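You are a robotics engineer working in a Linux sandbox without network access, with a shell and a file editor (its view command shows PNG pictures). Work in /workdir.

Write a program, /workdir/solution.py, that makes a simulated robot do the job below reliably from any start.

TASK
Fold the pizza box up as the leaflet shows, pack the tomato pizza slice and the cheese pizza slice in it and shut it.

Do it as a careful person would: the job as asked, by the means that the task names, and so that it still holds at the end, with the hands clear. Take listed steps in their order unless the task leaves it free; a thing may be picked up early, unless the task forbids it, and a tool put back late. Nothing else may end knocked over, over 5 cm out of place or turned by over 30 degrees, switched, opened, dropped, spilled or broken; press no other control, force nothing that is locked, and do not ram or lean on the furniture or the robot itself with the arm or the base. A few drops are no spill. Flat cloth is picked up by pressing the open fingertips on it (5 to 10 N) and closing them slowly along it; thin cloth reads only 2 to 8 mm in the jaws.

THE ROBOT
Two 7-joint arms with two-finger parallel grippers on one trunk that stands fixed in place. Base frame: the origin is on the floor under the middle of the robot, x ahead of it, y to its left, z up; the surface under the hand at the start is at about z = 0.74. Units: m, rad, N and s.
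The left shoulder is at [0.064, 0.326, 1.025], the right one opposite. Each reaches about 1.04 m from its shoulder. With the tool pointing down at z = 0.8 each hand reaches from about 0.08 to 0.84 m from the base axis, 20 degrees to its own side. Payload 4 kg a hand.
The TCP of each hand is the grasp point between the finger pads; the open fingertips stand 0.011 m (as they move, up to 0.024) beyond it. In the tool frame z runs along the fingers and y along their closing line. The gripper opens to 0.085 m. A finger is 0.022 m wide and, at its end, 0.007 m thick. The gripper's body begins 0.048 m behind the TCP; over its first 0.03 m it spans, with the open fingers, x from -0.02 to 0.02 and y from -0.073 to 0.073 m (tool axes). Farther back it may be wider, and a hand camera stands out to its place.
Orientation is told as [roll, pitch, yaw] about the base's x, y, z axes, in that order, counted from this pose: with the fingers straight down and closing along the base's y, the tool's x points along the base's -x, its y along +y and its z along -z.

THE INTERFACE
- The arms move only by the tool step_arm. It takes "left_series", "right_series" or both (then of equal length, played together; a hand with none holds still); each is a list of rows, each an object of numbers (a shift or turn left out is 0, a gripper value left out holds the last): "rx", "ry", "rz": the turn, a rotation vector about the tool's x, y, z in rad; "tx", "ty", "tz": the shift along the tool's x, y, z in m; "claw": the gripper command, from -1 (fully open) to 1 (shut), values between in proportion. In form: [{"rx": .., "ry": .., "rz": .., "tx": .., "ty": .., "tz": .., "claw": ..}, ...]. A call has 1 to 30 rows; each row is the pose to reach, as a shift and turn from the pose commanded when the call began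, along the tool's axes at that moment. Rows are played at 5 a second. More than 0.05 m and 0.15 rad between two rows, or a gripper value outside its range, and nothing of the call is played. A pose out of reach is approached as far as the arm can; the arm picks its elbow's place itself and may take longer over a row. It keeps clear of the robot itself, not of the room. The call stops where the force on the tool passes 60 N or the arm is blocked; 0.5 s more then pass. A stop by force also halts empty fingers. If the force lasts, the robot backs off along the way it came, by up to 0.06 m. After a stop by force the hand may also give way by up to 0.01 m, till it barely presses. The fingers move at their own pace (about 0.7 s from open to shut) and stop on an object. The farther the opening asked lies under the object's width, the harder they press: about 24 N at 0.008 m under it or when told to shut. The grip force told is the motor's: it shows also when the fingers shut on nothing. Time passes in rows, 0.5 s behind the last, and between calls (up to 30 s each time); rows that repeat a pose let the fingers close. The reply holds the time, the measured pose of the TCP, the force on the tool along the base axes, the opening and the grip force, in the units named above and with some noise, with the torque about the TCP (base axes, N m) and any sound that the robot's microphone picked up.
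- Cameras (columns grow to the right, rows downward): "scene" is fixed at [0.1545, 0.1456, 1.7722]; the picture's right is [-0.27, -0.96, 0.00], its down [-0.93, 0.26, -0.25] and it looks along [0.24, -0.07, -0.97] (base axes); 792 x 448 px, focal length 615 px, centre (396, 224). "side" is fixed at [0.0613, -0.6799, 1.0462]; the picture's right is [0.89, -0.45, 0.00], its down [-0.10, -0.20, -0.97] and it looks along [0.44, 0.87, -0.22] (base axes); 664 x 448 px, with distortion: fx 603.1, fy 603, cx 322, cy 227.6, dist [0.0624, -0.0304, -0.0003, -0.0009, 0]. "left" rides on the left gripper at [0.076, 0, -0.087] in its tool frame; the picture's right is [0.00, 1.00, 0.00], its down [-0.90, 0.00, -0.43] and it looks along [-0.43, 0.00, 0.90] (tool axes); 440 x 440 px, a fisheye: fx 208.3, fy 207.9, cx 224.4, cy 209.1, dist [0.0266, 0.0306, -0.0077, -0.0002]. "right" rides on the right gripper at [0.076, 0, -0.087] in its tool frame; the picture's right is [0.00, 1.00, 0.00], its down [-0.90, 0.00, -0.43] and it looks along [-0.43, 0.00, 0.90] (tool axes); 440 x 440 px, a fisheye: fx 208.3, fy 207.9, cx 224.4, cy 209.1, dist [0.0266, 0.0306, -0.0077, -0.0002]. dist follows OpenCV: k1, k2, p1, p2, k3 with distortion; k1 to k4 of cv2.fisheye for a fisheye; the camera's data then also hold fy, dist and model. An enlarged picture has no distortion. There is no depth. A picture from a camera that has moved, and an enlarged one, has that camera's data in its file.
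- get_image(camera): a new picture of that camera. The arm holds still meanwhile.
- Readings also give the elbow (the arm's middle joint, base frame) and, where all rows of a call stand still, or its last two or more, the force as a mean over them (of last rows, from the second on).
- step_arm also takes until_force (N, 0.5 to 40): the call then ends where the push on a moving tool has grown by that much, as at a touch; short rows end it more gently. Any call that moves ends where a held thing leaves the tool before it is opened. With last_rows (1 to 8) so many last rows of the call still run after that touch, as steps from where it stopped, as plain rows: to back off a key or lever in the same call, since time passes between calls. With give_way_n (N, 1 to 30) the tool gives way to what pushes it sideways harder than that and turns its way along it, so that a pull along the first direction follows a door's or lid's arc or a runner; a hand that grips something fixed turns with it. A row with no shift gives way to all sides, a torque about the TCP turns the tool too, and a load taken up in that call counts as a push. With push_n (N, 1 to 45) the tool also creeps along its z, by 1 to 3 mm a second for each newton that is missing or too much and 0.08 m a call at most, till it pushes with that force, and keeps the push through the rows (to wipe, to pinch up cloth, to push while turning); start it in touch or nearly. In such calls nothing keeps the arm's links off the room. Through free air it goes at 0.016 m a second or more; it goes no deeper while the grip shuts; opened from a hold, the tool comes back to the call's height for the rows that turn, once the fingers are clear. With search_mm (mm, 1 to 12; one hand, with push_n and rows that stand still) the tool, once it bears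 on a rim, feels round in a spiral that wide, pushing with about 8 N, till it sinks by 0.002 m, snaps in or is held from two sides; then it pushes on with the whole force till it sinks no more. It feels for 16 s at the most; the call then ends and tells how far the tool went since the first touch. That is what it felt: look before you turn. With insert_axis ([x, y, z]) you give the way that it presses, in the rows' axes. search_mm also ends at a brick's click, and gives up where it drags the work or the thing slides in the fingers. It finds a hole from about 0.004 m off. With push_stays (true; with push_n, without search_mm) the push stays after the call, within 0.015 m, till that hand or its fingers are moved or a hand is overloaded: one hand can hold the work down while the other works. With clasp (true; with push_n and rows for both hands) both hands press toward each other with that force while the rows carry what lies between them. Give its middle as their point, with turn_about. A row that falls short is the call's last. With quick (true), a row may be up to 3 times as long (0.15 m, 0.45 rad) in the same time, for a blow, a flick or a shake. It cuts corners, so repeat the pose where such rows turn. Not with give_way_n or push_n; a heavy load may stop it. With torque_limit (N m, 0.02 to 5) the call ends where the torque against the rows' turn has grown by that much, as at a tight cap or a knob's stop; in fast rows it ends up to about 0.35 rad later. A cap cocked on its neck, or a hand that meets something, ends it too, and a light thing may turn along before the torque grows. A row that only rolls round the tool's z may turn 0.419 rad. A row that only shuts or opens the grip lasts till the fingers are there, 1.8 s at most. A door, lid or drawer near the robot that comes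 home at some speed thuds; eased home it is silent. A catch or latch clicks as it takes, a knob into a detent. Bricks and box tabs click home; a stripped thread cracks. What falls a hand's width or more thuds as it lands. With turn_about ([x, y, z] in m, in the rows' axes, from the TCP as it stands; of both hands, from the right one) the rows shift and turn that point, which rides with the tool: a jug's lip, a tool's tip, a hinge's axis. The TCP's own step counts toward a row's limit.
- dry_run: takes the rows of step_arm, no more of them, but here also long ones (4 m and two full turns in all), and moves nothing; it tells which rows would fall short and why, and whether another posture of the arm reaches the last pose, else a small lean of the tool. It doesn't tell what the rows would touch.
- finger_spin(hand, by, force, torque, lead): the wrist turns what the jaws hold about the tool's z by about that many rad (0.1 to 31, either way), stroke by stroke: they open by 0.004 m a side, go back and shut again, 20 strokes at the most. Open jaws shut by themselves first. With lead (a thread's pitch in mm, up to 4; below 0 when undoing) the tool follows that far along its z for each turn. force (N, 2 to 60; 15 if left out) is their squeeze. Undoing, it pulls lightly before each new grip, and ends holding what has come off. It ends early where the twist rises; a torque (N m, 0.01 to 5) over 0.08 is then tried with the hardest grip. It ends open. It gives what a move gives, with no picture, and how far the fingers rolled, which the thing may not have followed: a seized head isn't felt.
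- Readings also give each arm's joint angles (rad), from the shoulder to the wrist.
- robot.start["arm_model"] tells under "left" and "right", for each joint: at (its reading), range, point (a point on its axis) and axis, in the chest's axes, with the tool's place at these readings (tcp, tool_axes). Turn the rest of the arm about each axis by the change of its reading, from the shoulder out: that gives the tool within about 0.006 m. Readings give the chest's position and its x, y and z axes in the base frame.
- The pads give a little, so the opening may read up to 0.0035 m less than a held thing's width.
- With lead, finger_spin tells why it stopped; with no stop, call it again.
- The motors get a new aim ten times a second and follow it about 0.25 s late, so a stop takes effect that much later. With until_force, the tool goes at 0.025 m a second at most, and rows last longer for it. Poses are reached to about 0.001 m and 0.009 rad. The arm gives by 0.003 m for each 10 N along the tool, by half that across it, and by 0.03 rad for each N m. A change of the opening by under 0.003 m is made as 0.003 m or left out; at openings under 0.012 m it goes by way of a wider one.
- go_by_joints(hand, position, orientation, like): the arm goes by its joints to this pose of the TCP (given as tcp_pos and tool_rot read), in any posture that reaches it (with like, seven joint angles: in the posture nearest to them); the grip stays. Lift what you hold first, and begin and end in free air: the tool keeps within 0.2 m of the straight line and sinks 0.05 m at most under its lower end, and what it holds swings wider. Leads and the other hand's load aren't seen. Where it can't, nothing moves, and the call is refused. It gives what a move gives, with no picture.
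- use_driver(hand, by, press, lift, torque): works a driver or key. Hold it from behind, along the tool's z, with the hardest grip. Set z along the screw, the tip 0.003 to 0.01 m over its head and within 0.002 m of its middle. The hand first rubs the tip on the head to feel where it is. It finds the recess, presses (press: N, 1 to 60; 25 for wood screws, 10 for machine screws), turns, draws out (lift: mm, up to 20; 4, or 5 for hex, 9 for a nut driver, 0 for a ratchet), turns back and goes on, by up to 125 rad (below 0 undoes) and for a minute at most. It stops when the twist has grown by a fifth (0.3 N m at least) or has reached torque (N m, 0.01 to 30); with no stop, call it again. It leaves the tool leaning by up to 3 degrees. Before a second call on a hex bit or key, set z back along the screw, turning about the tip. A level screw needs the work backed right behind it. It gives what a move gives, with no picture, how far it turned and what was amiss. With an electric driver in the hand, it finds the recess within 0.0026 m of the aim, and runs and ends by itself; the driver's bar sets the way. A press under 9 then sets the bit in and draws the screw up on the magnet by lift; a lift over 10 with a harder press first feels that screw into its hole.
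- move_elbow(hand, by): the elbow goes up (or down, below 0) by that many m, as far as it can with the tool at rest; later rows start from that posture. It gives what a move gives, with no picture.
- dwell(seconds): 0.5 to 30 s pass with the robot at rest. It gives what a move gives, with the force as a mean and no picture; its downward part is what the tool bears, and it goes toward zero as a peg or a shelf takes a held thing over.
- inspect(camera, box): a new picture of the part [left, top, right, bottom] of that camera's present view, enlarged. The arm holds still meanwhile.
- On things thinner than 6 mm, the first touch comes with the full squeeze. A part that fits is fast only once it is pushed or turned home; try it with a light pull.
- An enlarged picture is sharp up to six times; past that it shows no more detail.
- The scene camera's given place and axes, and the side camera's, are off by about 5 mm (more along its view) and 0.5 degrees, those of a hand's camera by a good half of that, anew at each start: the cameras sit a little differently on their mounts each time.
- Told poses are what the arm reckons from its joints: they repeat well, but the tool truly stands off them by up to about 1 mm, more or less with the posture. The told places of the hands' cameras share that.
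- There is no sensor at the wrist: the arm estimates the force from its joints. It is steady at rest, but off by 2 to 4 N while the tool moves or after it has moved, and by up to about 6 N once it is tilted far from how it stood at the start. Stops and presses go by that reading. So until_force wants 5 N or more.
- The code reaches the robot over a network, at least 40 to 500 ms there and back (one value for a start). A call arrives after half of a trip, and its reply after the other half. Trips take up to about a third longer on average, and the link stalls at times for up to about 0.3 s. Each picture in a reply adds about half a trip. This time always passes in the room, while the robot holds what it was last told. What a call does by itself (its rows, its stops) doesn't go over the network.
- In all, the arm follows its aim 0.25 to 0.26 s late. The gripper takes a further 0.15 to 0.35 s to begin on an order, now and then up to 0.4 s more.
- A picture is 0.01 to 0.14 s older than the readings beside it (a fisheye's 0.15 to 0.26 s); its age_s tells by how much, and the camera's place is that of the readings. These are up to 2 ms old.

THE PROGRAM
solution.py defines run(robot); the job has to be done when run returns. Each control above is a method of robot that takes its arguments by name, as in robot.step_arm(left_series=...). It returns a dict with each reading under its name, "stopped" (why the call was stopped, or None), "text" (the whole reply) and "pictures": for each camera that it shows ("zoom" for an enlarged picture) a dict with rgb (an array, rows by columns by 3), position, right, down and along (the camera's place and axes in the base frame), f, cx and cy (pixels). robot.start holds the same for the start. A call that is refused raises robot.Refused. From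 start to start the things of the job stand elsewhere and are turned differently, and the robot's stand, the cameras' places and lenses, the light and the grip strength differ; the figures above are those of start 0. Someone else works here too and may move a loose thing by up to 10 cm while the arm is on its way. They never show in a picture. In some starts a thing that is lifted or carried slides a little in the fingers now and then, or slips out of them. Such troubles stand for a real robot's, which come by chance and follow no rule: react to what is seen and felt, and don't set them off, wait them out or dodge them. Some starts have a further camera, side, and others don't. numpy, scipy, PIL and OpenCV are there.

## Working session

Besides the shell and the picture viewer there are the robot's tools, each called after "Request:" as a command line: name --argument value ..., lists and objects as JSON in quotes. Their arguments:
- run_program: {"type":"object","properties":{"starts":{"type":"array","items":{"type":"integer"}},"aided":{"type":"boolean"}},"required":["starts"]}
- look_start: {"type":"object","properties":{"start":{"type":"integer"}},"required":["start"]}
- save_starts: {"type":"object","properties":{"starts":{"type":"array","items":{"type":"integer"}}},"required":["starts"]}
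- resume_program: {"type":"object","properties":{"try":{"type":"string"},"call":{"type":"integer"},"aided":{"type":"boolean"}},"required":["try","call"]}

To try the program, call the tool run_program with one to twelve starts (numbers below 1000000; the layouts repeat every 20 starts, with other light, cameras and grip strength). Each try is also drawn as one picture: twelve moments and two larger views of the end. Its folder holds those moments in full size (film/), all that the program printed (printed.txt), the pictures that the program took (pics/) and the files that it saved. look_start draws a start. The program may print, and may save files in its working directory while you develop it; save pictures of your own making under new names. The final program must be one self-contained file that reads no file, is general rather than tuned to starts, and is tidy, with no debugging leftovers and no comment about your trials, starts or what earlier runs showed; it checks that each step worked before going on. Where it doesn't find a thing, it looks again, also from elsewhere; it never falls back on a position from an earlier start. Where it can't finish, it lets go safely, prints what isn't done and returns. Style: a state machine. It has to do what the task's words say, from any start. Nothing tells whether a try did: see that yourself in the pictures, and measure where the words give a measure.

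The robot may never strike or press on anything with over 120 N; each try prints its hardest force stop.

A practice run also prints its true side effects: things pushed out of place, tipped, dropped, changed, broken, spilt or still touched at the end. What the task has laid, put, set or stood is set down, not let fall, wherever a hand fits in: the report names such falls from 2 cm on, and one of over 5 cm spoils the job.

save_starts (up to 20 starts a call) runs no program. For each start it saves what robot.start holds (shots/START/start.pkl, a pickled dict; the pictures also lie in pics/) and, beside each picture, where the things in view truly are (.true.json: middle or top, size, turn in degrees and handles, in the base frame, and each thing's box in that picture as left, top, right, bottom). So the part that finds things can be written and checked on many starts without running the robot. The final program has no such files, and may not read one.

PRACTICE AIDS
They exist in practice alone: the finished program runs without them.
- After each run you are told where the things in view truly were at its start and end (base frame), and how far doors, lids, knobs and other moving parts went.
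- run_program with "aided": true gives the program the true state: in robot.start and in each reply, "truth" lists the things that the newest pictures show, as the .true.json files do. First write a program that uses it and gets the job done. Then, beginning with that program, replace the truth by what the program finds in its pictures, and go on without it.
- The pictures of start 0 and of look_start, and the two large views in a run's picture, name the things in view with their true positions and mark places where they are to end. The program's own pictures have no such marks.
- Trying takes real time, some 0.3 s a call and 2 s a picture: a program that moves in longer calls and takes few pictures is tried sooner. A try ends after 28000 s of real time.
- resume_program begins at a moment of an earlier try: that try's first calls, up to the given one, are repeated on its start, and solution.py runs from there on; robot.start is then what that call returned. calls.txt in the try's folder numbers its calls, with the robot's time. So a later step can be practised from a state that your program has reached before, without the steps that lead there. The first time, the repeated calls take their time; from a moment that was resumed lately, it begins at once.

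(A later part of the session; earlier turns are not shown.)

Request:
run_program --starts '[0,1,2,3,4,5,6,7,8,9,10,11]' --aided true

```text
start 0: the program ran to its end; ended at 48 s after 13 calls; force stops 0; side effects: none; picture: runs/040_start0/film.png
truly, at the start (base frame, m): pizza box middle [0.419, 0.177, 0.741], turned -14.0 degrees; tomato pizza slice middle [0.361, -0.112, 0.757], turned -110.0 degrees; pizza box inside top [0.419, 0.179, 0.743], turned -14.0 degrees; cheese pizza slice middle [0.331, -0.195, 0.757], turned -110.0 degrees; leaflet middle [0.661, 0.019, 0.873], turned -98.0 degrees; clear pane middle [0.423, -0.3, 0.794], turned 0.0 degrees; pizza box right front ear middle [0.495, 0.043, 0.741], turned to -0.0 degrees (shut 90.0, open 0.0); pizza box back wall middle [0.445, 0.285, 0.741], turned to -0.0 degrees (shut 90.0, open 0.0); pizza box right back ear middle [0.547, 0.259, 0.741], turned to 0.0 degrees (shut 90.0, open 0.0); pizza board middle [0.346, -0.154, 0.744], turned 160.0 degrees; pizza box lid middle [0.47, 0.387, 0.741], turned to -0.0 degrees (shut 90.0, open 0.0); pizza box inner wall middle [0.38, 0.017, 0.741], turned to 0.0 degrees (shut 90.0, open 0.0); pizza box left back ear middle [0.343, 0.309, 0.741], turned to 0.0 degrees (shut 90.0, open 0.0); pizza box right lid wing middle [0.564, 0.368, 0.741], turned to 0.0 degrees (shut 90.0, open 0.0); pizza box right side middle [0.522, 0.152, 0.741], turned to 0.0 degrees (shut 90.0, open 0.0); pizza box wall top middle [0.386, 0.043, 0.741], turned to 0.0 degrees (shut 90.0, open 0.0)
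truly, at the end (base frame, m): pizza box middle [0.419, 0.177, 0.741], turned -14.0 degrees; tomato pizza slice middle [0.361, -0.112, 0.757], turned -110.0 degrees; pizza box inside top [0.419, 0.179, 0.743], turned -14.0 degrees; cheese pizza slice middle [0.331, -0.195, 0.757], turned -110.0 degrees; pizza box right front ear middle [0.495, 0.043, 0.741], turned to -0.0 degrees (shut 90.0, open 0.0); pizza box left back ear middle [0.343, 0.309, 0.741], turned to 0.0 degrees (shut 90.0, open 0.0); pizza box back wall middle [0.445, 0.285, 0.741], turned to -0.0 degrees (shut 90.0, open 0.0); leaflet middle [0.661, 0.019, 0.873], turned -98.0 degrees; pizza box front wall middle [0.393, 0.069, 0.741], turned to -0.0 degrees (shut 90.0, open 0.0); pizza box wall top middle [0.386, 0.043, 0.741], turned to 0.0 degrees (shut 90.0, open 0.0); pizza box inner wall middle [0.38, 0.017, 0.741], turned to 0.0 degrees (shut 90.0, open 0.0); pizza box left lid wing middle [0.378, 0.413, 0.741], turned to 0.0 degrees (shut 90.0, open 0.0); pizza box lid middle [0.47, 0.387, 0.741], turned to -0.0 degrees (shut 90.0, open 0.0); pizza box right side middle [0.522, 0.152, 0.741], turned to 0.0 degrees (shut 90.0, open 0.0); pizza box left side middle [0.316, 0.202, 0.741], turned to 0.0 degrees (shut 90.0, open 0.0); pizza box right back ear middle [0.547, 0.259, 0.741], turned to 0.0 degrees (shut 90.0, open 0.0)
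truly, parts that move: pizza box right front ear turns from 90 (shut) to 0 (open) degrees: -0 at the start, -0 to -0 on the way, -0 at the end; pizza box back wall turns from 90 (shut) to 0 (open) degrees: -0 at the start, -0 to -0 on the way, -0 at the end; pizza box right back ear turns from 90 (shut) to 0 (open) degrees: 0 at the start, 0 to 0 on the way, 0 at the end; pizza box lid turns from 90 (shut) to 0 (open) degrees: -0 at the start, -0 to -0 on the way, -0 at the end; pizza box inner wall turns from 90 (shut) to 0 (open) degrees: 0 at the start, 0 to 0 on the way, 0 at the end; pizza box left back ear turns from 90 (shut) to 0 (open) degrees: 0 at the start, 0 to 0 on the way, 0 at the end; pizza box right lid wing turns from 90 (shut) to 0 (open) degrees: 0 at the start, 0 to 0 on the way, 0 at the end; pizza box right side turns from 90 (shut) to 0 (open) degrees: 0 at the start, 0 to 0 on the way, 0 at the end
[-1.674  0.588 -1.632  1.618 -2.552 -1.562  1.599] [-1.344  0.506 -1.689  1.703 -2.641 -1.513  1.178]
[419. 177. 740.] -13.68554682526188

start 1: the program ran to its end; ended at 36 s after 13 calls; force stops 0; side effects: none; picture: runs/040_start1/film.png
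truly, at the start (base frame, m): pizza box middle [0.409, 0.178, 0.741], turned 0.0 degrees; tomato pizza slice middle [0.425, -0.104, 0.757], turned 1.0 degrees; pizza box inside top [0.409, 0.18, 0.743], turned 0.0 degrees; cheese pizza slice middle [0.513, -0.103, 0.757], turned 1.0 degrees; clear pane middle [0.473, -0.25, 0.794], turned 0.0 degrees; pizza box right side middle [0.515, 0.177, 0.741], turned to 0.0 degrees (shut 90.0, open 0.0); pizza box right back ear middle [0.516, 0.288, 0.741], turned to 0.0 degrees (shut 90.0, open 0.0); pizza box back wall middle [0.41, 0.289, 0.741], turned to -0.0 degrees (shut 90.0, open 0.0); pizza box right front ear middle [0.514, 0.065, 0.741], turned to -0.0 degrees (shut 90.0, open 0.0); pizza board middle [0.469, -0.103, 0.744], turned -89.0 degrees; pizza box front wall middle [0.408, 0.068, 0.741], turned to -0.0 degrees (shut 90.0, open 0.0); yellow sign middle [0.473, -0.31, 0.765], turned 0.0 degrees; pane holder middle [0.473, -0.28, 0.752], turned 0.0 degrees; leaflet middle [0.783, 0.156, 0.873], turned -104.0 degrees; pizza box wall top middle [0.408, 0.04, 0.741], turned to 0.0 degrees (shut 90.0, open 0.0); pizza box right lid wing middle [0.507, 0.397, 0.741], turned to 0.0 degrees (shut 90.0, open 0.0)
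truly, at the end (base frame, m): pizza box middle [0.409, 0.178, 0.741], turned 0.0 degrees; tomato pizza slice middle [0.425, -0.104, 0.757], turned 1.0 degrees; pizza box inside top [0.409, 0.18, 0.743], turned 0.0 degrees; cheese pizza slice middle [0.513, -0.103, 0.757], turned 1.0 degrees; pizza box back wall middle [0.41, 0.289, 0.741], turned to -0.0 degrees (shut 90.0, open 0.0); pizza box right front ear middle [0.514, 0.065, 0.741], turned to -0.0 degrees (shut 90.0, open 0.0); pizza box wall top middle [0.408, 0.04, 0.741], turned to 0.0 degrees (shut 90.0, open 0.0); pizza box front wall middle [0.408, 0.068, 0.741], turned to -0.0 degrees (shut 90.0, open 0.0); pizza box inner wall middle [0.408, 0.013, 0.741], turned to 0.0 degrees (shut 90.0, open 0.0); pizza box left back ear middle [0.305, 0.289, 0.741], turned to 0.0 degrees (shut 90.0, open 0.0); pizza box lid middle [0.411, 0.395, 0.741], turned to -0.0 degrees (shut 90.0, open 0.0); pizza box left lid wing middle [0.316, 0.399, 0.741], turned to 0.0 degrees (shut 90.0, open 0.0); pizza box right back ear middle [0.516, 0.288, 0.741], turned to 0.0 degrees (shut 90.0, open 0.0); pizza box right side middle [0.515, 0.177, 0.741], turned to 0.0 degrees (shut 90.0, open 0.0); pizza board middle [0.469, -0.103, 0.744], turned -89.0 degrees; pizza box left side middle [0.304, 0.179, 0.741], turned to 0.0 degrees (shut 90.0, open 0.0)
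truly, parts that move: pizza box right side turns from 90 (shut) to 0 (open) degrees: 0 at the start, 0 to 0 on the way, 0 at the end; pizza box right back ear turns from 90 (shut) to 0 (open) degrees: 0 at the start, 0 to 0 on the way, 0 at the end; pizza box back wall turns from 90 (shut) to 0 (open) degrees: -0 at the start, -0 to -0 on the way, -0 at the end; pizza box right front ear turns from 90 (shut) to 0 (open) degrees: -0 at the start, -0 to -0 on the way, -0 at the end; pizza box front wall turns from 90 (shut) to 0 (open) degrees: -0 at the start, -0 to -0 on the way, -0 at the end; pizza box wall top turns from 90 (shut) to 0 (open) degrees: 0 at the start, 0 to 0 on the way, 0 at the end; pizza box right lid wing turns from 90 (shut) to 0 (open) degrees: 0 at the start, 0 to 0 on the way, 0 at the end; pizza box inner wall turns from 90 (shut) to 0 (open) degrees: 0 at the start, 0 to 0 on the way, 0 at the end
[-1.674  0.585 -1.621  1.614 -2.56  -1.56   1.613] [-1.34   0.517 -1.702  1.705 -2.628 -1.518  1.166]
[409. 178. 740.] -0.5405101871306641

start 2: the program ran to its end; ended at 38 s after 13 calls; force stops 0; side effects: none; picture: runs/040_start2/film.png
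truly, at the start (base frame, m): pizza box middle [0.502, 0.111, 0.741], turned -19.0 degrees; tomato pizza slice middle [0.402, -0.206, 0.757], turned 8.0 degrees; pizza box inside top [0.503, 0.112, 0.743], turned -19.0 degrees; cheese pizza slice middle [0.489, -0.194, 0.757], turned 8.0 degrees; clear pane middle [0.523, -0.35, 0.794], turned 0.0 degrees; pizza box back wall middle [0.538, 0.215, 0.741], turned to -0.0 degrees (shut 90.0, open 0.0); pizza box left back ear middle [0.438, 0.249, 0.741], turned to 0.0 degrees (shut 90.0, open 0.0); pizza box left side middle [0.402, 0.145, 0.741], turned to 0.0 degrees (shut 90.0, open 0.0); pizza box lid middle [0.573, 0.315, 0.741], turned to -0.0 degrees (shut 90.0, open 0.0); pizza box left lid wing middle [0.483, 0.349, 0.741], turned to 0.0 degrees (shut 90.0, open 0.0); yellow sign middle [0.523, -0.41, 0.765], turned 0.0 degrees; pizza box right back ear middle [0.638, 0.181, 0.741], turned to 0.0 degrees (shut 90.0, open 0.0); pane holder middle [0.523, -0.38, 0.752], turned 0.0 degrees; pizza board middle [0.446, -0.2, 0.744], turned -82.0 degrees; pizza box right side middle [0.602, 0.076, 0.741], turned to 0.0 degrees (shut 90.0, open 0.0); pizza box right lid wing middle [0.664, 0.287, 0.741], turned to 0.0 degrees (shut 90.0, open 0.0)
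truly, at the end (base frame, m): pizza box middle [0.502, 0.111, 0.741], turned -19.0 degrees; tomato pizza slice middle [0.402, -0.206, 0.757], turned 8.0 degrees; pizza box inside top [0.503, 0.112, 0.743], turned -19.0 degrees; cheese pizza slice middle [0.489, -0.194, 0.757], turned 8.0 degrees; pizza box right front ear middle [0.565, -0.03, 0.741], turned to -0.0 degrees (shut 90.0, open 0.0); pizza box left back ear middle [0.438, 0.249, 0.741], turned to 0.0 degrees (shut 90.0, open 0.0); pizza box back wall middle [0.538, 0.215, 0.741], turned to -0.0 degrees (shut 90.0, open 0.0); pizza box front wall middle [0.466, 0.006, 0.741], turned to -0.0 degrees (shut 90.0, open 0.0); pizza box right side middle [0.602, 0.076, 0.741], turned to 0.0 degrees (shut 90.0, open 0.0); pizza box wall top middle [0.457, -0.02, 0.741], turned to 0.0 degrees (shut 90.0, open 0.0); pizza box left lid wing middle [0.483, 0.349, 0.741], turned to 0.0 degrees (shut 90.0, open 0.0); pizza box inner wall middle [0.448, -0.045, 0.741], turned to 0.0 degrees (shut 90.0, open 0.0); pizza box left side middle [0.402, 0.145, 0.741], turned to 0.0 degrees (shut 90.0, open 0.0); pizza box lid middle [0.573, 0.315, 0.741], turned to -0.0 degrees (shut 90.0, open 0.0); pizza box right back ear middle [0.638, 0.181, 0.741], turned to 0.0 degrees (shut 90.0, open 0.0); leaflet middle [0.816, -0.03, 0.873], turned -83.0 degrees
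truly, parts that move: pizza box back wall turns from 90 (shut) to 0 (open) degrees: -0 at the start, -0 to -0 on the way, -0 at the end; pizza box left back ear turns from 90 (shut) to 0 (open) degrees: 0 at the start, 0 to 0 on the way, 0 at the end; pizza box left side turns from 90 (shut) to 0 (open) degrees: 0 at the start, 0 to 0 on the way, 0 at the end; pizza box lid turns from 90 (shut) to 0 (open) degrees: -0 at the start, -0 to -0 on the way, -0 at the end; pizza box left lid wing turns from 90 (shut) to 0 (open) degrees: 0 at the start, 0 to 0 on the way, 0 at the end; pizza box right back ear turns from 90 (shut) to 0 (open) degrees: 0 at the start, 0 to 0 on the way, 0 at the end; pizza box right side turns from 90 (shut) to 0 (open) degrees: 0 at the start, 0 to 0 on the way, 0 at the end; pizza box right lid wing turns from 90 (shut) to 0 (open) degrees: 0 at the start, 0 to 0 on the way, 0 at the end
[-1.672  0.592 -1.632  1.616 -2.552 -1.564  1.602] [-1.342  0.513 -1.7    1.707 -2.63  -1.515  1.168]
[502. 111. 740.] -18.94905468191972

start 3: the program ran to its end; ended at 50 s after 13 calls; force stops 0; side effects: none; picture: runs/040_start3/film.png
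truly, at the start (base frame, m): pizza box middle [0.425, 0.212, 0.741], turned 29.0 degrees; tomato pizza slice middle [0.407, -0.085, 0.757], turned -176.0 degrees; pizza box inside top [0.424, 0.214, 0.743], turned 29.0 degrees; cheese pizza slice middle [0.32, -0.092, 0.757], turned -176.0 degrees; clear pane middle [0.473, -0.25, 0.794], turned 0.0 degrees; pane holder middle [0.473, -0.28, 0.752], turned 0.0 degrees; pizza board middle [0.363, -0.089, 0.744], turned 94.0 degrees; yellow sign middle [0.473, -0.31, 0.765], turned 0.0 degrees; pizza box right back ear middle [0.465, 0.359, 0.741], turned to 0.0 degrees (shut 90.0, open 0.0); pizza box inner wall middle [0.504, 0.067, 0.741], turned to 0.0 degrees (shut 90.0, open 0.0); pizza box right side middle [0.518, 0.263, 0.741], turned to 0.0 degrees (shut 90.0, open 0.0); pizza box right lid wing middle [0.404, 0.451, 0.741], turned to 0.0 degrees (shut 90.0, open 0.0); pizza box wall top middle [0.491, 0.091, 0.741], turned to 0.0 degrees (shut 90.0, open 0.0); pizza box back wall middle [0.372, 0.309, 0.741], turned to -0.0 degrees (shut 90.0, open 0.0); pizza box left front ear middle [0.386, 0.063, 0.741], turned to -0.0 degrees (shut 90.0, open 0.0); pizza box front wall middle [0.478, 0.115, 0.741], turned to -0.0 degrees (shut 90.0, open 0.0)
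truly, at the end (base frame, m): pizza box middle [0.425, 0.212, 0.741], turned 29.0 degrees; tomato pizza slice middle [0.407, -0.085, 0.757], turned -176.0 degrees; pizza box inside top [0.424, 0.214, 0.743], turned 29.0 degrees; cheese pizza slice middle [0.32, -0.092, 0.757], turned -176.0 degrees; pizza box wall top middle [0.491, 0.091, 0.741], turned to 0.0 degrees (shut 90.0, open 0.0); pizza box inner wall middle [0.504, 0.067, 0.741], turned to 0.0 degrees (shut 90.0, open 0.0); pizza box front wall middle [0.478, 0.115, 0.741], turned to -0.0 degrees (shut 90.0, open 0.0); pizza box back wall middle [0.372, 0.309, 0.741], turned to -0.0 degrees (shut 90.0, open 0.0); pizza box right back ear middle [0.465, 0.359, 0.741], turned to 0.0 degrees (shut 90.0, open 0.0); pizza box lid middle [0.322, 0.402, 0.741], turned to -0.0 degrees (shut 90.0, open 0.0); pizza box left front ear middle [0.386, 0.063, 0.741], turned to -0.0 degrees (shut 90.0, open 0.0); pizza box right lid wing middle [0.404, 0.451, 0.741], turned to 0.0 degrees (shut 90.0, open 0.0); pizza box right front ear middle [0.572, 0.164, 0.741], turned to -0.0 degrees (shut 90.0, open 0.0); pizza box left back ear middle [0.28, 0.258, 0.741], turned to 0.0 degrees (shut 90.0, open 0.0); pizza box right side middle [0.518, 0.263, 0.741], turned to 0.0 degrees (shut 90.0, open 0.0); pizza box left lid wing middle [0.236, 0.359, 0.741], turned to 0.0 degrees (shut 90.0, open 0.0)
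truly, parts that move: pizza box right back ear turns from 90 (shut) to 0 (open) degrees: 0 at the start, 0 to 0 on the way, 0 at the end; pizza box inner wall turns from 90 (shut) to 0 (open) degrees: 0 at the start, 0 to 0 on the way, 0 at the end; pizza box right side turns from 90 (shut) to 0 (open) degrees: 0 at the start, 0 to 0 on the way, 0 at the end; pizza box right lid wing turns from 90 (shut) to 0 (open) degrees: 0 at the start, 0 to 0 on the way, 0 at the end; pizza box wall top turns from 90 (shut) to 0 (open) degrees: 0 at the start, 0 to 0 on the way, 0 at the end; pizza box back wall turns from 90 (shut) to 0 (open) degrees: -0 at the start, -0 to -0 on the way, -0 at the end; pizza box left front ear turns from 90 (shut) to 0 (open) degrees: -0 at the start, -0 to -0 on the way, -0 at the end; pizza box front wall turns from 90 (shut) to 0 (open) degrees: -0 at the start, -0 to -0 on the way, -0 at the end
[-1.669  0.579 -1.614  1.613 -2.562 -1.56   1.609] [-1.344  0.51  -1.695  1.703 -2.637 -1.515  1.171]
[425. 212. 740.] 28.423077910463164

start 4: the program ran to its end; ended at 35 s after 13 calls; force stops 0; side effects: none; picture: runs/040_start4/film.png
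truly, at the start (base frame, m): pizza box middle [0.462, 0.139, 0.741], turned 27.0 degrees; tomato pizza slice middle [0.452, -0.198, 0.757], turned 72.0 degrees; pizza box inside top [0.461, 0.14, 0.743], turned 27.0 degrees; cheese pizza slice middle [0.478, -0.114, 0.757], turned 72.0 degrees; pizza box right back ear middle [0.506, 0.284, 0.741], turned to 0.0 degrees (shut 90.0, open 0.0); pizza box back wall middle [0.412, 0.237, 0.741], turned to -0.0 degrees (shut 90.0, open 0.0); pizza box right side middle [0.556, 0.186, 0.741], turned to 0.0 degrees (shut 90.0, open 0.0); clear pane middle [0.473, -0.3, 0.794], turned 0.0 degrees; pizza box right lid wing middle [0.448, 0.377, 0.741], turned to 0.0 degrees (shut 90.0, open 0.0); pizza box lid middle [0.364, 0.331, 0.741], turned to -0.0 degrees (shut 90.0, open 0.0); pizza box left back ear middle [0.318, 0.189, 0.741], turned to 0.0 degrees (shut 90.0, open 0.0); pizza board middle [0.465, -0.156, 0.744], turned -18.0 degrees; pizza box left side middle [0.368, 0.091, 0.741], turned to 0.0 degrees (shut 90.0, open 0.0); pizza box right front ear middle [0.607, 0.086, 0.741], turned to -0.0 degrees (shut 90.0, open 0.0); pizza box front wall middle [0.512, 0.04, 0.741], turned to -0.0 degrees (shut 90.0, open 0.0); leaflet middle [0.766, 0.185, 0.873], turned -95.0 degrees
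truly, at the end (base frame, m): pizza box middle [0.462, 0.139, 0.741], turned 27.0 degrees; tomato pizza slice middle [0.452, -0.198, 0.757], turned 72.0 degrees; pizza box inside top [0.461, 0.14, 0.743], turned 27.0 degrees; cheese pizza slice middle [0.478, -0.114, 0.757], turned 72.0 degrees; pizza box wall top middle [0.525, 0.015, 0.741], turned to 0.0 degrees (shut 90.0, open 0.0); pizza box inner wall middle [0.537, -0.009, 0.741], turned to 0.0 degrees (shut 90.0, open 0.0); pizza box front wall middle [0.512, 0.04, 0.741], turned to -0.0 degrees (shut 90.0, open 0.0); pizza box back wall middle [0.412, 0.237, 0.741], turned to -0.0 degrees (shut 90.0, open 0.0); pizza box right back ear middle [0.506, 0.284, 0.741], turned to 0.0 degrees (shut 90.0, open 0.0); pizza box lid middle [0.364, 0.331, 0.741], turned to -0.0 degrees (shut 90.0, open 0.0); pizza box left front ear middle [0.419, -0.01, 0.741], turned to -0.0 degrees (shut 90.0, open 0.0); pizza box right lid wing middle [0.448, 0.377, 0.741], turned to 0.0 degrees (shut 90.0, open 0.0); pizza box right front ear middle [0.607, 0.086, 0.741], turned to -0.0 degrees (shut 90.0, open 0.0); pizza box left back ear middle [0.318, 0.189, 0.741], turned to 0.0 degrees (shut 90.0, open 0.0); pizza box right side middle [0.556, 0.186, 0.741], turned to 0.0 degrees (shut 90.0, open 0.0); pizza box left lid wing middle [0.278, 0.291, 0.741], turned to 0.0 degrees (shut 90.0, open 0.0)
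truly, parts that move: pizza box right back ear turns from 90 (shut) to 0 (open) degrees: 0 at the start, 0 to 0 on the way, 0 at the end; pizza box back wall turns from 90 (shut) to 0 (open) degrees: -0 at the start, -0 to -0 on the way, -0 at the end; pizza box right side turns from 90 (shut) to 0 (open) degrees: 0 at the start, 0 to 0 on the way, 0 at the end; pizza box right lid wing turns from 90 (shut) to 0 (open) degrees: 0 at the start, 0 to 0 on the way, 0 at the end; pizza box lid turns from 90 (shut) to 0 (open) degrees: -0 at the start, -0 to -0 on the way, -0 at the end; pizza box left back ear turns from 90 (shut) to 0 (open) degrees: 0 at the start, 0 to 0 on the way, 0 at the end; pizza box left side turns from 90 (shut) to 0 (open) degrees: 0 at the start, 0 to 0 on the way, 0 at the end; pizza box right front ear turns from 90 (shut) to 0 (open) degrees: -0 at the start, -0 to -0 on the way, -0 at the end
[-1.67   0.579 -1.62   1.616 -2.559 -1.56   1.604] [-1.351  0.501 -1.689  1.707 -2.642 -1.506  1.182]
[462. 139. 740.] 26.88921054446253

start 5: the program ran to its end; ended at 49 s after 13 calls; force stops 0; side effects: none; picture: runs/040_start5/film.png
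truly, at the start (base frame, m): pizza box middle [0.351, 0.188, 0.741], turned 0.0 degrees; tomato pizza slice middle [0.609, -0.078, 0.757], turned -169.0 degrees; pizza box inside top [0.351, 0.19, 0.743], turned 0.0 degrees; cheese pizza slice middle [0.523, -0.095, 0.757], turned -169.0 degrees; pizza board middle [0.566, -0.087, 0.744], turned 101.0 degrees; clear pane middle [0.473, -0.25, 0.794], turned 0.0 degrees; pizza box right back ear middle [0.455, 0.299, 0.741], turned to 0.0 degrees (shut 90.0, open 0.0); pizza box right lid wing middle [0.445, 0.408, 0.741], turned to 0.0 degrees (shut 90.0, open 0.0); pane holder middle [0.473, -0.28, 0.752], turned 0.0 degrees; pizza box right front ear middle [0.457, 0.076, 0.741], turned to -0.0 degrees (shut 90.0, open 0.0); yellow sign middle [0.473, -0.31, 0.765], turned 0.0 degrees; leaflet middle [0.738, 0.29, 0.873], turned -95.0 degrees; pizza box inner wall middle [0.351, 0.023, 0.741], turned to 0.0 degrees (shut 90.0, open 0.0); pizza box lid middle [0.349, 0.404, 0.741], turned to -0.0 degrees (shut 90.0, open 0.0); pizza box back wall middle [0.35, 0.299, 0.741], turned to -0.0 degrees (shut 90.0, open 0.0); pizza box wall top middle [0.351, 0.05, 0.741], turned to 0.0 degrees (shut 90.0, open 0.0)
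truly, at the end (base frame, m): pizza box middle [0.351, 0.188, 0.741], turned 0.0 degrees; tomato pizza slice middle [0.609, -0.078, 0.757], turned -169.0 degrees; pizza box inside top [0.351, 0.19, 0.743], turned 0.0 degrees; cheese pizza slice middle [0.523, -0.095, 0.757], turned -169.0 degrees; pizza box right front ear middle [0.457, 0.076, 0.741], turned to -0.0 degrees (shut 90.0, open 0.0); pizza box back wall middle [0.35, 0.299, 0.741], turned to -0.0 degrees (shut 90.0, open 0.0); pizza box right back ear middle [0.455, 0.299, 0.741], turned to 0.0 degrees (shut 90.0, open 0.0); pizza box lid middle [0.349, 0.404, 0.741], turned to -0.0 degrees (shut 90.0, open 0.0); pizza box right lid wing middle [0.445, 0.408, 0.741], turned to 0.0 degrees (shut 90.0, open 0.0); pizza box wall top middle [0.351, 0.05, 0.741], turned to 0.0 degrees (shut 90.0, open 0.0); pizza box front wall middle [0.351, 0.077, 0.741], turned to -0.0 degrees (shut 90.0, open 0.0); pizza box inner wall middle [0.351, 0.023, 0.741], turned to 0.0 degrees (shut 90.0, open 0.0); pizza box right side middle [0.456, 0.189, 0.741], turned to 0.0 degrees (shut 90.0, open 0.0); pizza box left back ear middle [0.244, 0.298, 0.741], turned to 0.0 degrees (shut 90.0, open 0.0); pizza box left lid wing middle [0.254, 0.407, 0.741], turned to 0.0 degrees (shut 90.0, open 0.0); pizza board middle [0.566, -0.087, 0.744], turned 101.0 degrees
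truly, parts that move: pizza box right back ear turns from 90 (shut) to 0 (open) degrees: 0 at the start, 0 to 0 on the way, 0 at the end; pizza box right lid wing turns from 90 (shut) to 0 (open) degrees: 0 at the start, 0 to 0 on the way, 0 at the end; pizza box right front ear turns from 90 (shut) to 0 (open) degrees: -0 at the start, -0 to -0 on the way, -0 at the end; pizza box inner wall turns from 90 (shut) to 0 (open) degrees: 0 at the start, 0 to 0 on the way, 0 at the end; pizza box lid turns from 90 (shut) to 0 (open) degrees: -0 at the start, -0 to -0 on the way, -0 at the end; pizza box back wall turns from 90 (shut) to 0 (open) degrees: -0 at the start, -0 to -0 on the way, -0 at the end; pizza box wall top turns from 90 (shut) to 0 (open) degrees: 0 at the start, 0 to 0 on the way, 0 at the end; pizza box right side turns from 90 (shut) to 0 (open) degrees: 0 at the start, 0 to 0 on the way, 0 at the end
[-1.667  0.579 -1.618  1.614 -2.559 -1.564  1.599] [-1.347  0.506 -1.698  1.707 -2.634 -1.51   1.169]
[351. 188. 740.] 0.3614827716404818

start 6: the program ran to its end; ended at 39 s after 13 calls; force stops 0; side effects: none; picture: runs/040_start6/film.png
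truly, at the start (base frame, m): pizza box middle [0.33, 0.156, 0.741], turned -1.0 degrees; tomato pizza slice middle [0.49, -0.118, 0.757], turned -2.0 degrees; pizza box inside top [0.33, 0.158, 0.743], turned -1.0 degrees; cheese pizza slice middle [0.578, -0.12, 0.757], turned -2.0 degrees; pizza box right back ear middle [0.438, 0.265, 0.741], turned to 0.0 degrees (shut 90.0, open 0.0); clear pane middle [0.423, -0.3, 0.794], turned 0.0 degrees; pizza box right side middle [0.436, 0.154, 0.741], turned to 0.0 degrees (shut 90.0, open 0.0); pizza box right lid wing middle [0.43, 0.374, 0.741], turned to 0.0 degrees (shut 90.0, open 0.0); pizza box back wall middle [0.332, 0.267, 0.741], turned to -0.0 degrees (shut 90.0, open 0.0); pizza board middle [0.534, -0.119, 0.744], turned -92.0 degrees; leaflet middle [0.742, 0.219, 0.873], turned -96.0 degrees; pizza box lid middle [0.334, 0.372, 0.741], turned to -0.0 degrees (shut 90.0, open 0.0); pane holder middle [0.423, -0.33, 0.752], turned 0.0 degrees; yellow sign middle [0.423, -0.36, 0.765], turned 0.0 degrees; pizza box right front ear middle [0.434, 0.042, 0.741], turned to -0.0 degrees (shut 90.0, open 0.0); pizza box left back ear middle [0.227, 0.268, 0.741], turned to 0.0 degrees (shut 90.0, open 0.0)
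truly, at the end (base frame, m): pizza box middle [0.33, 0.156, 0.741], turned -1.0 degrees; tomato pizza slice middle [0.49, -0.118, 0.757], turned -2.0 degrees; pizza box inside top [0.33, 0.158, 0.743], turned -1.0 degrees; cheese pizza slice middle [0.578, -0.12, 0.757], turned -2.0 degrees; pizza box right front ear middle [0.434, 0.042, 0.741], turned to -0.0 degrees (shut 90.0, open 0.0); pizza box back wall middle [0.332, 0.267, 0.741], turned to -0.0 degrees (shut 90.0, open 0.0); pizza box right back ear middle [0.438, 0.265, 0.741], turned to 0.0 degrees (shut 90.0, open 0.0); pizza box lid middle [0.334, 0.372, 0.741], turned to -0.0 degrees (shut 90.0, open 0.0); pizza box right lid wing middle [0.43, 0.374, 0.741], turned to 0.0 degrees (shut 90.0, open 0.0); pizza box right side middle [0.436, 0.154, 0.741], turned to 0.0 degrees (shut 90.0, open 0.0); pizza box wall top middle [0.328, 0.018, 0.741], turned to 0.0 degrees (shut 90.0, open 0.0); pizza box front wall middle [0.328, 0.045, 0.741], turned to -0.0 degrees (shut 90.0, open 0.0); pizza box inner wall middle [0.327, -0.009, 0.741], turned to 0.0 degrees (shut 90.0, open 0.0); pizza box left back ear middle [0.227, 0.268, 0.741], turned to 0.0 degrees (shut 90.0, open 0.0); pizza board middle [0.534, -0.119, 0.744], turned -92.0 degrees; pizza box left lid wing middle [0.239, 0.377, 0.741], turned to 0.0 degrees (shut 90.0, open 0.0)
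truly, parts that move: pizza box right back ear turns from 90 (shut) to 0 (open) degrees: 0 at the start, 0 to 0 on the way, 0 at the end; pizza box right side turns from 90 (shut) to 0 (open) degrees: 0 at the start, 0 to 0 on the way, 0 at the end; pizza box right lid wing turns from 90 (shut) to 0 (open) degrees: 0 at the start, 0 to 0 on the way, 0 at the end; pizza box back wall turns from 90 (shut) to 0 (open) degrees: -0 at the start, -0 to -0 on the way, -0 at the end; pizza box lid turns from 90 (shut) to 0 (open) degrees: -0 at the start, -0 to -0 on the way, -0 at the end; pizza box right front ear turns from 90 (shut) to 0 (open) degrees: -0 at the start, -0 to -0 on the way, -0 at the end; pizza box left back ear turns from 90 (shut) to 0 (open) degrees: 0 at the start, 0 to 0 on the way, 0 at the end; pizza box lid flap turns from 90 (shut) to 0 (open) degrees: 0 at the start, 0 to 0 on the way, 0 at the end
[-1.669  0.593 -1.632  1.613 -2.55  -1.569  1.593] [-1.346  0.508 -1.696  1.707 -2.634 -1.511  1.171]
[330. 156. 740.] -1.0843332292884753

start 7: the program ran to its end; ended at 38 s after 13 calls; force stops 0; side effects: none; picture: runs/040_start7/film.png
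truly, at the start (base frame, m): pizza box middle [0.386, 0.113, 0.741], turned 19.0 degrees; tomato pizza slice middle [0.545, -0.185, 0.757], turned -156.0 degrees; pizza box inside top [0.385, 0.115, 0.743], turned 19.0 degrees; cheese pizza slice middle [0.465, -0.221, 0.757], turned -156.0 degrees; clear pane middle [0.423, -0.35, 0.794], turned 0.0 degrees; pizza board middle [0.505, -0.203, 0.744], turned 114.0 degrees; pane holder middle [0.423, -0.38, 0.752], turned 0.0 degrees; yellow sign middle [0.423, -0.41, 0.765], turned 0.0 degrees; pizza box right side middle [0.485, 0.148, 0.741], turned to 0.0 degrees (shut 90.0, open 0.0); pizza box inner wall middle [0.44, -0.043, 0.741], turned to 0.0 degrees (shut 90.0, open 0.0); pizza box right back ear middle [0.449, 0.252, 0.741], turned to 0.0 degrees (shut 90.0, open 0.0); pizza box back wall middle [0.349, 0.218, 0.741], turned to -0.0 degrees (shut 90.0, open 0.0); pizza box wall top middle [0.431, -0.018, 0.741], turned to 0.0 degrees (shut 90.0, open 0.0); pizza box right front ear middle [0.522, 0.041, 0.741], turned to -0.0 degrees (shut 90.0, open 0.0); pizza box front wall middle [0.422, 0.008, 0.741], turned to -0.0 degrees (shut 90.0, open 0.0); pizza box left side middle [0.286, 0.078, 0.741], turned to 0.0 degrees (shut 90.0, open 0.0)
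truly, at the end (base frame, m): pizza box middle [0.386, 0.113, 0.741], turned 19.0 degrees; tomato pizza slice middle [0.545, -0.185, 0.757], turned -156.0 degrees; pizza box inside top [0.385, 0.115, 0.743], turned 19.0 degrees; cheese pizza slice middle [0.465, -0.221, 0.757], turned -156.0 degrees; pizza box wall top middle [0.431, -0.018, 0.741], turned to 0.0 degrees (shut 90.0, open 0.0); pizza box inner wall middle [0.44, -0.043, 0.741], turned to 0.0 degrees (shut 90.0, open 0.0); pizza box back wall middle [0.349, 0.218, 0.741], turned to -0.0 degrees (shut 90.0, open 0.0); pizza box front wall middle [0.422, 0.008, 0.741], turned to -0.0 degrees (shut 90.0, open 0.0); pizza box right back ear middle [0.449, 0.252, 0.741], turned to 0.0 degrees (shut 90.0, open 0.0); pizza box right front ear middle [0.522, 0.041, 0.741], turned to -0.0 degrees (shut 90.0, open 0.0); pizza box lid middle [0.315, 0.317, 0.741], turned to -0.0 degrees (shut 90.0, open 0.0); pizza box right lid wing middle [0.404, 0.352, 0.741], turned to 0.0 degrees (shut 90.0, open 0.0); pizza box right side middle [0.485, 0.148, 0.741], turned to 0.0 degrees (shut 90.0, open 0.0); pizza box left back ear middle [0.25, 0.182, 0.741], turned to 0.0 degrees (shut 90.0, open 0.0); pizza box left front ear middle [0.323, -0.028, 0.741], turned to -0.0 degrees (shut 90.0, open 0.0); pizza box left lid wing middle [0.223, 0.289, 0.741], turned to 0.0 degrees (shut 90.0, open 0.0)
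truly, parts that move: pizza box right side turns from 90 (shut) to 0 (open) degrees: 0 at the start, 0 to 0 on the way, 0 at the end; pizza box inner wall turns from 90 (shut) to 0 (open) degrees: 0 at the start, 0 to 0 on the way, 0 at the end; pizza box right back ear turns from 90 (shut) to 0 (open) degrees: 0 at the start, 0 to 0 on the way, 0 at the end; pizza box back wall turns from 90 (shut) to 0 (open) degrees: -0 at the start, -0 to -0 on the way, -0 at the end; pizza box wall top turns from 90 (shut) to 0 (open) degrees: 0 at the start, 0 to 0 on the way, 0 at the end; pizza box right front ear turns from 90 (shut) to 0 (open) degrees: -0 at the start, -0 to -0 on the way, -0 at the end; pizza box front wall turns from 90 (shut) to 0 (open) degrees: -0 at the start, -0 to -0 on the way, -0 at the end; pizza box left side turns from 90 (shut) to 0 (open) degrees: 0 at the start, 0 to 0 on the way, 0 at the end
[-1.669  0.593 -1.634  1.614 -2.548 -1.569  1.593] [-1.342  0.506 -1.693  1.705 -2.634 -1.515  1.175]
[386. 113. 740.] 19.29004621918874

start 8: the program ran to its end; ended at 35 s after 13 calls; force stops 0; side effects: none; picture: runs/040_start8/film.png
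truly, at the start (base frame, m): pizza box middle [0.469, 0.232, 0.741], turned 5.0 degrees; tomato pizza slice middle [0.363, -0.082, 0.757], turned -21.0 degrees; pizza box inside top [0.468, 0.233, 0.743], turned 5.0 degrees; cheese pizza slice middle [0.445, -0.113, 0.757], turned -21.0 degrees; pizza board middle [0.404, -0.098, 0.744], turned -111.0 degrees; clear pane middle [0.473, -0.25, 0.794], turned 0.0 degrees; pizza box back wall middle [0.459, 0.342, 0.741], turned to -0.0 degrees (shut 90.0, open 0.0); pizza box right back ear middle [0.564, 0.351, 0.741], turned to 0.0 degrees (shut 90.0, open 0.0); pizza box right side middle [0.574, 0.241, 0.741], turned to 0.0 degrees (shut 90.0, open 0.0); pizza box lid middle [0.45, 0.447, 0.741], turned to -0.0 degrees (shut 90.0, open 0.0); pizza box inner wall middle [0.483, 0.067, 0.741], turned to 0.0 degrees (shut 90.0, open 0.0); pizza box left back ear middle [0.354, 0.332, 0.741], turned to 0.0 degrees (shut 90.0, open 0.0); pizza box right lid wing middle [0.545, 0.459, 0.741], turned to 0.0 degrees (shut 90.0, open 0.0); pizza box wall top middle [0.481, 0.094, 0.741], turned to 0.0 degrees (shut 90.0, open 0.0); pizza box left side middle [0.363, 0.222, 0.741], turned to 0.0 degrees (shut 90.0, open 0.0); pane holder middle [0.473, -0.28, 0.752], turned 0.0 degrees
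truly, at the end (base frame, m): pizza box middle [0.469, 0.232, 0.741], turned 5.0 degrees; tomato pizza slice middle [0.363, -0.082, 0.757], turned -21.0 degrees; pizza box inside top [0.468, 0.233, 0.743], turned 5.0 degrees; cheese pizza slice middle [0.445, -0.113, 0.757], turned -21.0 degrees; pizza box back wall middle [0.459, 0.342, 0.741], turned to -0.0 degrees (shut 90.0, open 0.0); pizza box wall top middle [0.481, 0.094, 0.741], turned to 0.0 degrees (shut 90.0, open 0.0); pizza box front wall middle [0.478, 0.121, 0.741], turned to -0.0 degrees (shut 90.0, open 0.0); pizza box inner wall middle [0.483, 0.067, 0.741], turned to 0.0 degrees (shut 90.0, open 0.0); pizza box right front ear middle [0.584, 0.129, 0.741], turned to -0.0 degrees (shut 90.0, open 0.0); pizza box lid middle [0.45, 0.447, 0.741], turned to -0.0 degrees (shut 90.0, open 0.0); pizza box left back ear middle [0.354, 0.332, 0.741], turned to 0.0 degrees (shut 90.0, open 0.0); pizza box left lid wing middle [0.354, 0.442, 0.741], turned to 0.0 degrees (shut 90.0, open 0.0); pizza box right back ear middle [0.564, 0.351, 0.741], turned to 0.0 degrees (shut 90.0, open 0.0); pizza box right lid wing middle [0.545, 0.459, 0.741], turned to 0.0 degrees (shut 90.0, open 0.0); pizza box right side middle [0.574, 0.241, 0.741], turned to 0.0 degrees (shut 90.0, open 0.0); pizza box left front ear middle [0.373, 0.11, 0.741], turned to -0.0 degrees (shut 90.0, open 0.0)
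truly, parts that move: pizza box back wall turns from 90 (shut) to 0 (open) degrees: -0 at the start, -0 to -0 on the way, -0 at the end; pizza box right back ear turns from 90 (shut) to 0 (open) degrees: 0 at the start, 0 to 0 on the way, 0 at the end; pizza box right side turns from 90 (shut) to 0 (open) degrees: 0 at the start, 0 to 0 on the way, 0 at the end; pizza box lid turns from 90 (shut) to 0 (open) degrees: -0 at the start, -0 to -0 on the way, -0 at the end; pizza box inner wall turns from 90 (shut) to 0 (open) degrees: 0 at the start, 0 to 0 on the way, 0 at the end; pizza box left back ear turns from 90 (shut) to 0 (open) degrees: 0 at the start, 0 to 0 on the way, 0 at the end; pizza box right lid wing turns from 90 (shut) to 0 (open) degrees: 0 at the start, 0 to 0 on the way, 0 at the end; pizza box wall top turns from 90 (shut) to 0 (open) degrees: 0 at the start, 0 to 0 on the way, 0 at the end
[-1.665  0.585 -1.62   1.611 -2.557 -1.567  1.607] [-1.346  0.501 -1.689  1.705 -2.642 -1.51   1.18 ]
[469. 232. 740.] 5.063616853030084

start 9: the program ran to its end; ended at 39 s after 13 calls; force stops 0; side effects: none; picture: runs/040_start9/film.png
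truly, at the start (base frame, m): pizza box middle [0.411, 0.184, 0.741], turned -1.0 degrees; tomato pizza slice middle [0.434, -0.14, 0.757], turned -23.0 degrees; pizza box inside top [0.411, 0.186, 0.743], turned -1.0 degrees; cheese pizza slice middle [0.515, -0.174, 0.757], turned -23.0 degrees; pizza box right side middle [0.516, 0.181, 0.741], turned to 0.0 degrees (shut 90.0, open 0.0); clear pane middle [0.423, -0.3, 0.794], turned 0.0 degrees; pizza box right back ear middle [0.519, 0.291, 0.741], turned to 0.0 degrees (shut 90.0, open 0.0); pizza box back wall middle [0.414, 0.295, 0.741], turned to -0.0 degrees (shut 90.0, open 0.0); pizza box right front ear middle [0.513, 0.069, 0.741], turned to -0.0 degrees (shut 90.0, open 0.0); pizza board middle [0.475, -0.157, 0.744], turned -113.0 degrees; pizza box front wall middle [0.408, 0.073, 0.741], turned to -0.0 degrees (shut 90.0, open 0.0); leaflet middle [0.713, 0.039, 0.873], turned -88.0 degrees; pane holder middle [0.423, -0.33, 0.752], turned 0.0 degrees; yellow sign middle [0.423, -0.36, 0.765], turned 0.0 degrees; pizza box right lid wing middle [0.512, 0.401, 0.741], turned to 0.0 degrees (shut 90.0, open 0.0); pizza box wall top middle [0.407, 0.046, 0.741], turned to 0.0 degrees (shut 90.0, open 0.0)
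truly, at the end (base frame, m): pizza box middle [0.411, 0.184, 0.741], turned -1.0 degrees; tomato pizza slice middle [0.434, -0.14, 0.757], turned -23.0 degrees; pizza box inside top [0.411, 0.186, 0.743], turned -1.0 degrees; cheese pizza slice middle [0.515, -0.174, 0.757], turned -23.0 degrees; pizza box back wall middle [0.414, 0.295, 0.741], turned to -0.0 degrees (shut 90.0, open 0.0); pizza box right front ear middle [0.513, 0.069, 0.741], turned to -0.0 degrees (shut 90.0, open 0.0); pizza box wall top middle [0.407, 0.046, 0.741], turned to 0.0 degrees (shut 90.0, open 0.0); pizza box front wall middle [0.408, 0.073, 0.741], turned to -0.0 degrees (shut 90.0, open 0.0); pizza box inner wall middle [0.407, 0.019, 0.741], turned to 0.0 degrees (shut 90.0, open 0.0); pizza box left back ear middle [0.308, 0.297, 0.741], turned to 0.0 degrees (shut 90.0, open 0.0); pizza box lid middle [0.416, 0.4, 0.741], turned to -0.0 degrees (shut 90.0, open 0.0); pizza box left lid wing middle [0.321, 0.406, 0.741], turned to 0.0 degrees (shut 90.0, open 0.0); pizza box right side middle [0.516, 0.181, 0.741], turned to 0.0 degrees (shut 90.0, open 0.0); pizza box right back ear middle [0.519, 0.291, 0.741], turned to 0.0 degrees (shut 90.0, open 0.0); pizza box left side middle [0.305, 0.187, 0.741], turned to 0.0 degrees (shut 90.0, open 0.0); pizza box right lid wing middle [0.512, 0.401, 0.741], turned to 0.0 degrees (shut 90.0, open 0.0)
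truly, parts that move: pizza box right side turns from 90 (shut) to 0 (open) degrees: 0 at the start, 0 to 0 on the way, 0 at the end; pizza box right back ear turns from 90 (shut) to 0 (open) degrees: 0 at the start, 0 to 0 on the way, 0 at the end; pizza box back wall turns from 90 (shut) to 0 (open) degrees: -0 at the start, -0 to -0 on the way, -0 at the end; pizza box right front ear turns from 90 (shut) to 0 (open) degrees: -0 at the start, -0 to -0 on the way, -0 at the end; pizza box front wall turns from 90 (shut) to 0 (open) degrees: -0 at the start, -0 to -0 on the way, -0 at the end; pizza box right lid wing turns from 90 (shut) to 0 (open) degrees: 0 at the start, 0 to 0 on the way, 0 at the end; pizza box wall top turns from 90 (shut) to 0 (open) degrees: 0 at the start, 0 to 0 on the way, 0 at the end; pizza box lid flap turns from 90 (shut) to 0 (open) degrees: 0 at the start, 0 to 0 on the way, 0 at the end
[-1.672  0.586 -1.628  1.616 -2.555 -1.562  1.599] [-1.351  0.497 -1.688  1.707 -2.646 -1.504  1.182]
[411. 184. 740.] -1.445643420556209

start 10: the program ran to its end; ended at 46 s after 13 calls; force stops 0; side effects: none; picture: runs/040_start10/film.png
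truly, at the start (base frame, m): pizza box middle [0.438, 0.165, 0.741], turned -4.0 degrees; tomato pizza slice middle [0.369, -0.157, 0.757], turned -1.0 degrees; pizza box inside top [0.438, 0.167, 0.743], turned -4.0 degrees; cheese pizza slice middle [0.457, -0.158, 0.757], turned -1.0 degrees; pizza box right back ear middle [0.551, 0.268, 0.741], turned to 0.0 degrees (shut 90.0, open 0.0); pizza box right lid wing middle [0.548, 0.378, 0.741], turned to 0.0 degrees (shut 90.0, open 0.0); clear pane middle [0.473, -0.3, 0.794], turned 0.0 degrees; pizza box back wall middle [0.445, 0.276, 0.741], turned to -0.0 degrees (shut 90.0, open 0.0); pizza box lid middle [0.453, 0.381, 0.741], turned to -0.0 degrees (shut 90.0, open 0.0); pizza board middle [0.413, -0.157, 0.744], turned -91.0 degrees; pizza box right side middle [0.543, 0.158, 0.741], turned to 0.0 degrees (shut 90.0, open 0.0); pane holder middle [0.473, -0.33, 0.752], turned 0.0 degrees; pizza box lid flap middle [0.46, 0.482, 0.741], turned to 0.0 degrees (shut 90.0, open 0.0); yellow sign middle [0.473, -0.36, 0.765], turned 0.0 degrees; pizza box inner wall middle [0.426, 0.001, 0.741], turned to 0.0 degrees (shut 90.0, open 0.0); pizza box left lid wing middle [0.358, 0.391, 0.741], turned to 0.0 degrees (shut 90.0, open 0.0)
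truly, at the end (base frame, m): pizza box middle [0.438, 0.165, 0.741], turned -4.0 degrees; tomato pizza slice middle [0.369, -0.157, 0.757], turned -1.0 degrees; pizza box inside top [0.438, 0.167, 0.743], turned -4.0 degrees; cheese pizza slice middle [0.457, -0.158, 0.757], turned -1.0 degrees; pizza box right front ear middle [0.535, 0.046, 0.741], turned to -0.0 degrees (shut 90.0, open 0.0); pizza box back wall middle [0.445, 0.276, 0.741], turned to -0.0 degrees (shut 90.0, open 0.0); pizza box left back ear middle [0.34, 0.283, 0.741], turned to 0.0 degrees (shut 90.0, open 0.0); pizza box wall top middle [0.428, 0.028, 0.741], turned to 0.0 degrees (shut 90.0, open 0.0); pizza box front wall middle [0.43, 0.055, 0.741], turned to -0.0 degrees (shut 90.0, open 0.0); pizza box inner wall middle [0.426, 0.001, 0.741], turned to 0.0 degrees (shut 90.0, open 0.0); pizza box lid middle [0.453, 0.381, 0.741], turned to -0.0 degrees (shut 90.0, open 0.0); pizza box left lid wing middle [0.358, 0.391, 0.741], turned to 0.0 degrees (shut 90.0, open 0.0); pizza box right side middle [0.543, 0.158, 0.741], turned to 0.0 degrees (shut 90.0, open 0.0); pizza box left side middle [0.332, 0.173, 0.741], turned to 0.0 degrees (shut 90.0, open 0.0); pizza box right back ear middle [0.551, 0.268, 0.741], turned to 0.0 degrees (shut 90.0, open 0.0); pizza box right lid wing middle [0.548, 0.378, 0.741], turned to 0.0 degrees (shut 90.0, open 0.0)
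truly, parts that move: pizza box right back ear turns from 90 (shut) to 0 (open) degrees: 0 at the start, 0 to 0 on the way, 0 at the end; pizza box right lid wing turns from 90 (shut) to 0 (open) degrees: 0 at the start, 0 to 0 on the way, 0 at the end; pizza box back wall turns from 90 (shut) to 0 (open) degrees: -0 at the start, -0 to -0 on the way, -0 at the end; pizza box lid turns from 90 (shut) to 0 (open) degrees: -0 at the start, -0 to -0 on the way, -0 at the end; pizza box right side turns from 90 (shut) to 0 (open) degrees: 0 at the start, 0 to 0 on the way, 0 at the end; pizza box lid flap turns from 90 (shut) to 0 (open) degrees: 0 at the start, 0 to 0 on the way, 0 at the end; pizza box inner wall turns from 90 (shut) to 0 (open) degrees: 0 at the start, 0 to 0 on the way, 0 at the end; pizza box left lid wing turns from 90 (shut) to 0 (open) degrees: 0 at the start, 0 to 0 on the way, 0 at the end
[-1.669  0.579 -1.613  1.611 -2.564 -1.562  1.614] [-1.34   0.499 -1.679  1.703 -2.644 -1.51   1.182]
[438. 165. 740.] -3.969997650898165

start 11: the program ran to its end; ended at 42 s after 13 calls; force stops 0; side effects: none; picture: runs/040_start11/film.png
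truly, at the start (base frame, m): pizza box middle [0.353, 0.119, 0.741], turned 11.0 degrees; tomato pizza slice middle [0.536, -0.178, 0.757], turned 108.0 degrees; pizza box inside top [0.353, 0.121, 0.743], turned 11.0 degrees; cheese pizza slice middle [0.509, -0.094, 0.757], turned 108.0 degrees; clear pane middle [0.423, -0.3, 0.794], turned 0.0 degrees; pizza board middle [0.522, -0.136, 0.744], turned 18.0 degrees; pane holder middle [0.423, -0.33, 0.752], turned 0.0 degrees; yellow sign middle [0.423, -0.36, 0.765], turned 0.0 degrees; leaflet middle [0.713, 0.267, 0.873], turned -71.0 degrees; pizza box right back ear middle [0.435, 0.248, 0.741], turned to 0.0 degrees (shut 90.0, open 0.0); pizza box inner wall middle [0.385, -0.043, 0.741], turned to 0.0 degrees (shut 90.0, open 0.0); pizza box right side middle [0.456, 0.14, 0.741], turned to 0.0 degrees (shut 90.0, open 0.0); pizza box wall top middle [0.38, -0.016, 0.741], turned to 0.0 degrees (shut 90.0, open 0.0); pizza box right front ear middle [0.478, 0.029, 0.741], turned to -0.0 degrees (shut 90.0, open 0.0); pizza box front wall middle [0.375, 0.01, 0.741], turned to -0.0 degrees (shut 90.0, open 0.0); pizza box right lid wing middle [0.404, 0.353, 0.741], turned to 0.0 degrees (shut 90.0, open 0.0)
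truly, at the end (base frame, m): pizza box middle [0.353, 0.119, 0.741], turned 11.0 degrees; tomato pizza slice middle [0.536, -0.178, 0.757], turned 108.0 degrees; pizza box inside top [0.353, 0.121, 0.743], turned 11.0 degrees; cheese pizza slice middle [0.509, -0.094, 0.757], turned 108.0 degrees; pizza box right front ear middle [0.478, 0.029, 0.741], turned to -0.0 degrees (shut 90.0, open 0.0); pizza box back wall middle [0.331, 0.228, 0.741], turned to -0.0 degrees (shut 90.0, open 0.0); pizza box right back ear middle [0.435, 0.248, 0.741], turned to 0.0 degrees (shut 90.0, open 0.0); pizza box wall top middle [0.38, -0.016, 0.741], turned to 0.0 degrees (shut 90.0, open 0.0); pizza box inner wall middle [0.385, -0.043, 0.741], turned to 0.0 degrees (shut 90.0, open 0.0); pizza box front wall middle [0.375, 0.01, 0.741], turned to -0.0 degrees (shut 90.0, open 0.0); pizza box right lid wing middle [0.404, 0.353, 0.741], turned to 0.0 degrees (shut 90.0, open 0.0); pizza box lid middle [0.311, 0.331, 0.741], turned to -0.0 degrees (shut 90.0, open 0.0); pizza board middle [0.522, -0.136, 0.744], turned 18.0 degrees; pizza box right side middle [0.456, 0.14, 0.741], turned to 0.0 degrees (shut 90.0, open 0.0); pizza box left back ear middle [0.228, 0.206, 0.741], turned to 0.0 degrees (shut 90.0, open 0.0); pizza box left lid wing middle [0.216, 0.316, 0.741], turned to 0.0 degrees (shut 90.0, open 0.0)
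truly, parts that move: pizza box right back ear turns from 90 (shut) to 0 (open) degrees: 0 at the start, 0 to 0 on the way, 0 at the end; pizza box inner wall turns from 90 (shut) to 0 (open) degrees: 0 at the start, 0 to 0 on the way, 0 at the end; pizza box right side turns from 90 (shut) to 0 (open) degrees: 0 at the start, 0 to 0 on the way, 0 at the end; pizza box wall top turns from 90 (shut) to 0 (open) degrees: 0 at the start, 0 to 0 on the way, 0 at the end; pizza box right front ear turns from 90 (shut) to 0 (open) degrees: -0 at the start, -0 to -0 on the way, -0 at the end; pizza box front wall turns from 90 (shut) to 0 (open) degrees: -0 at the start, -0 to -0 on the way, -0 at the end; pizza box right lid wing turns from 90 (shut) to 0 (open) degrees: 0 at the start, 0 to 0 on the way, 0 at the end; pizza box back wall turns from 90 (shut) to 0 (open) degrees: -0 at the start, -0 to -0 on the way, -0 at the end
[-1.669  0.581 -1.616  1.613 -2.562 -1.56   1.611] [-1.347  0.506 -1.689  1.705 -2.642 -1.508  1.182]
[353. 119. 740.] 11.274499096030894
```

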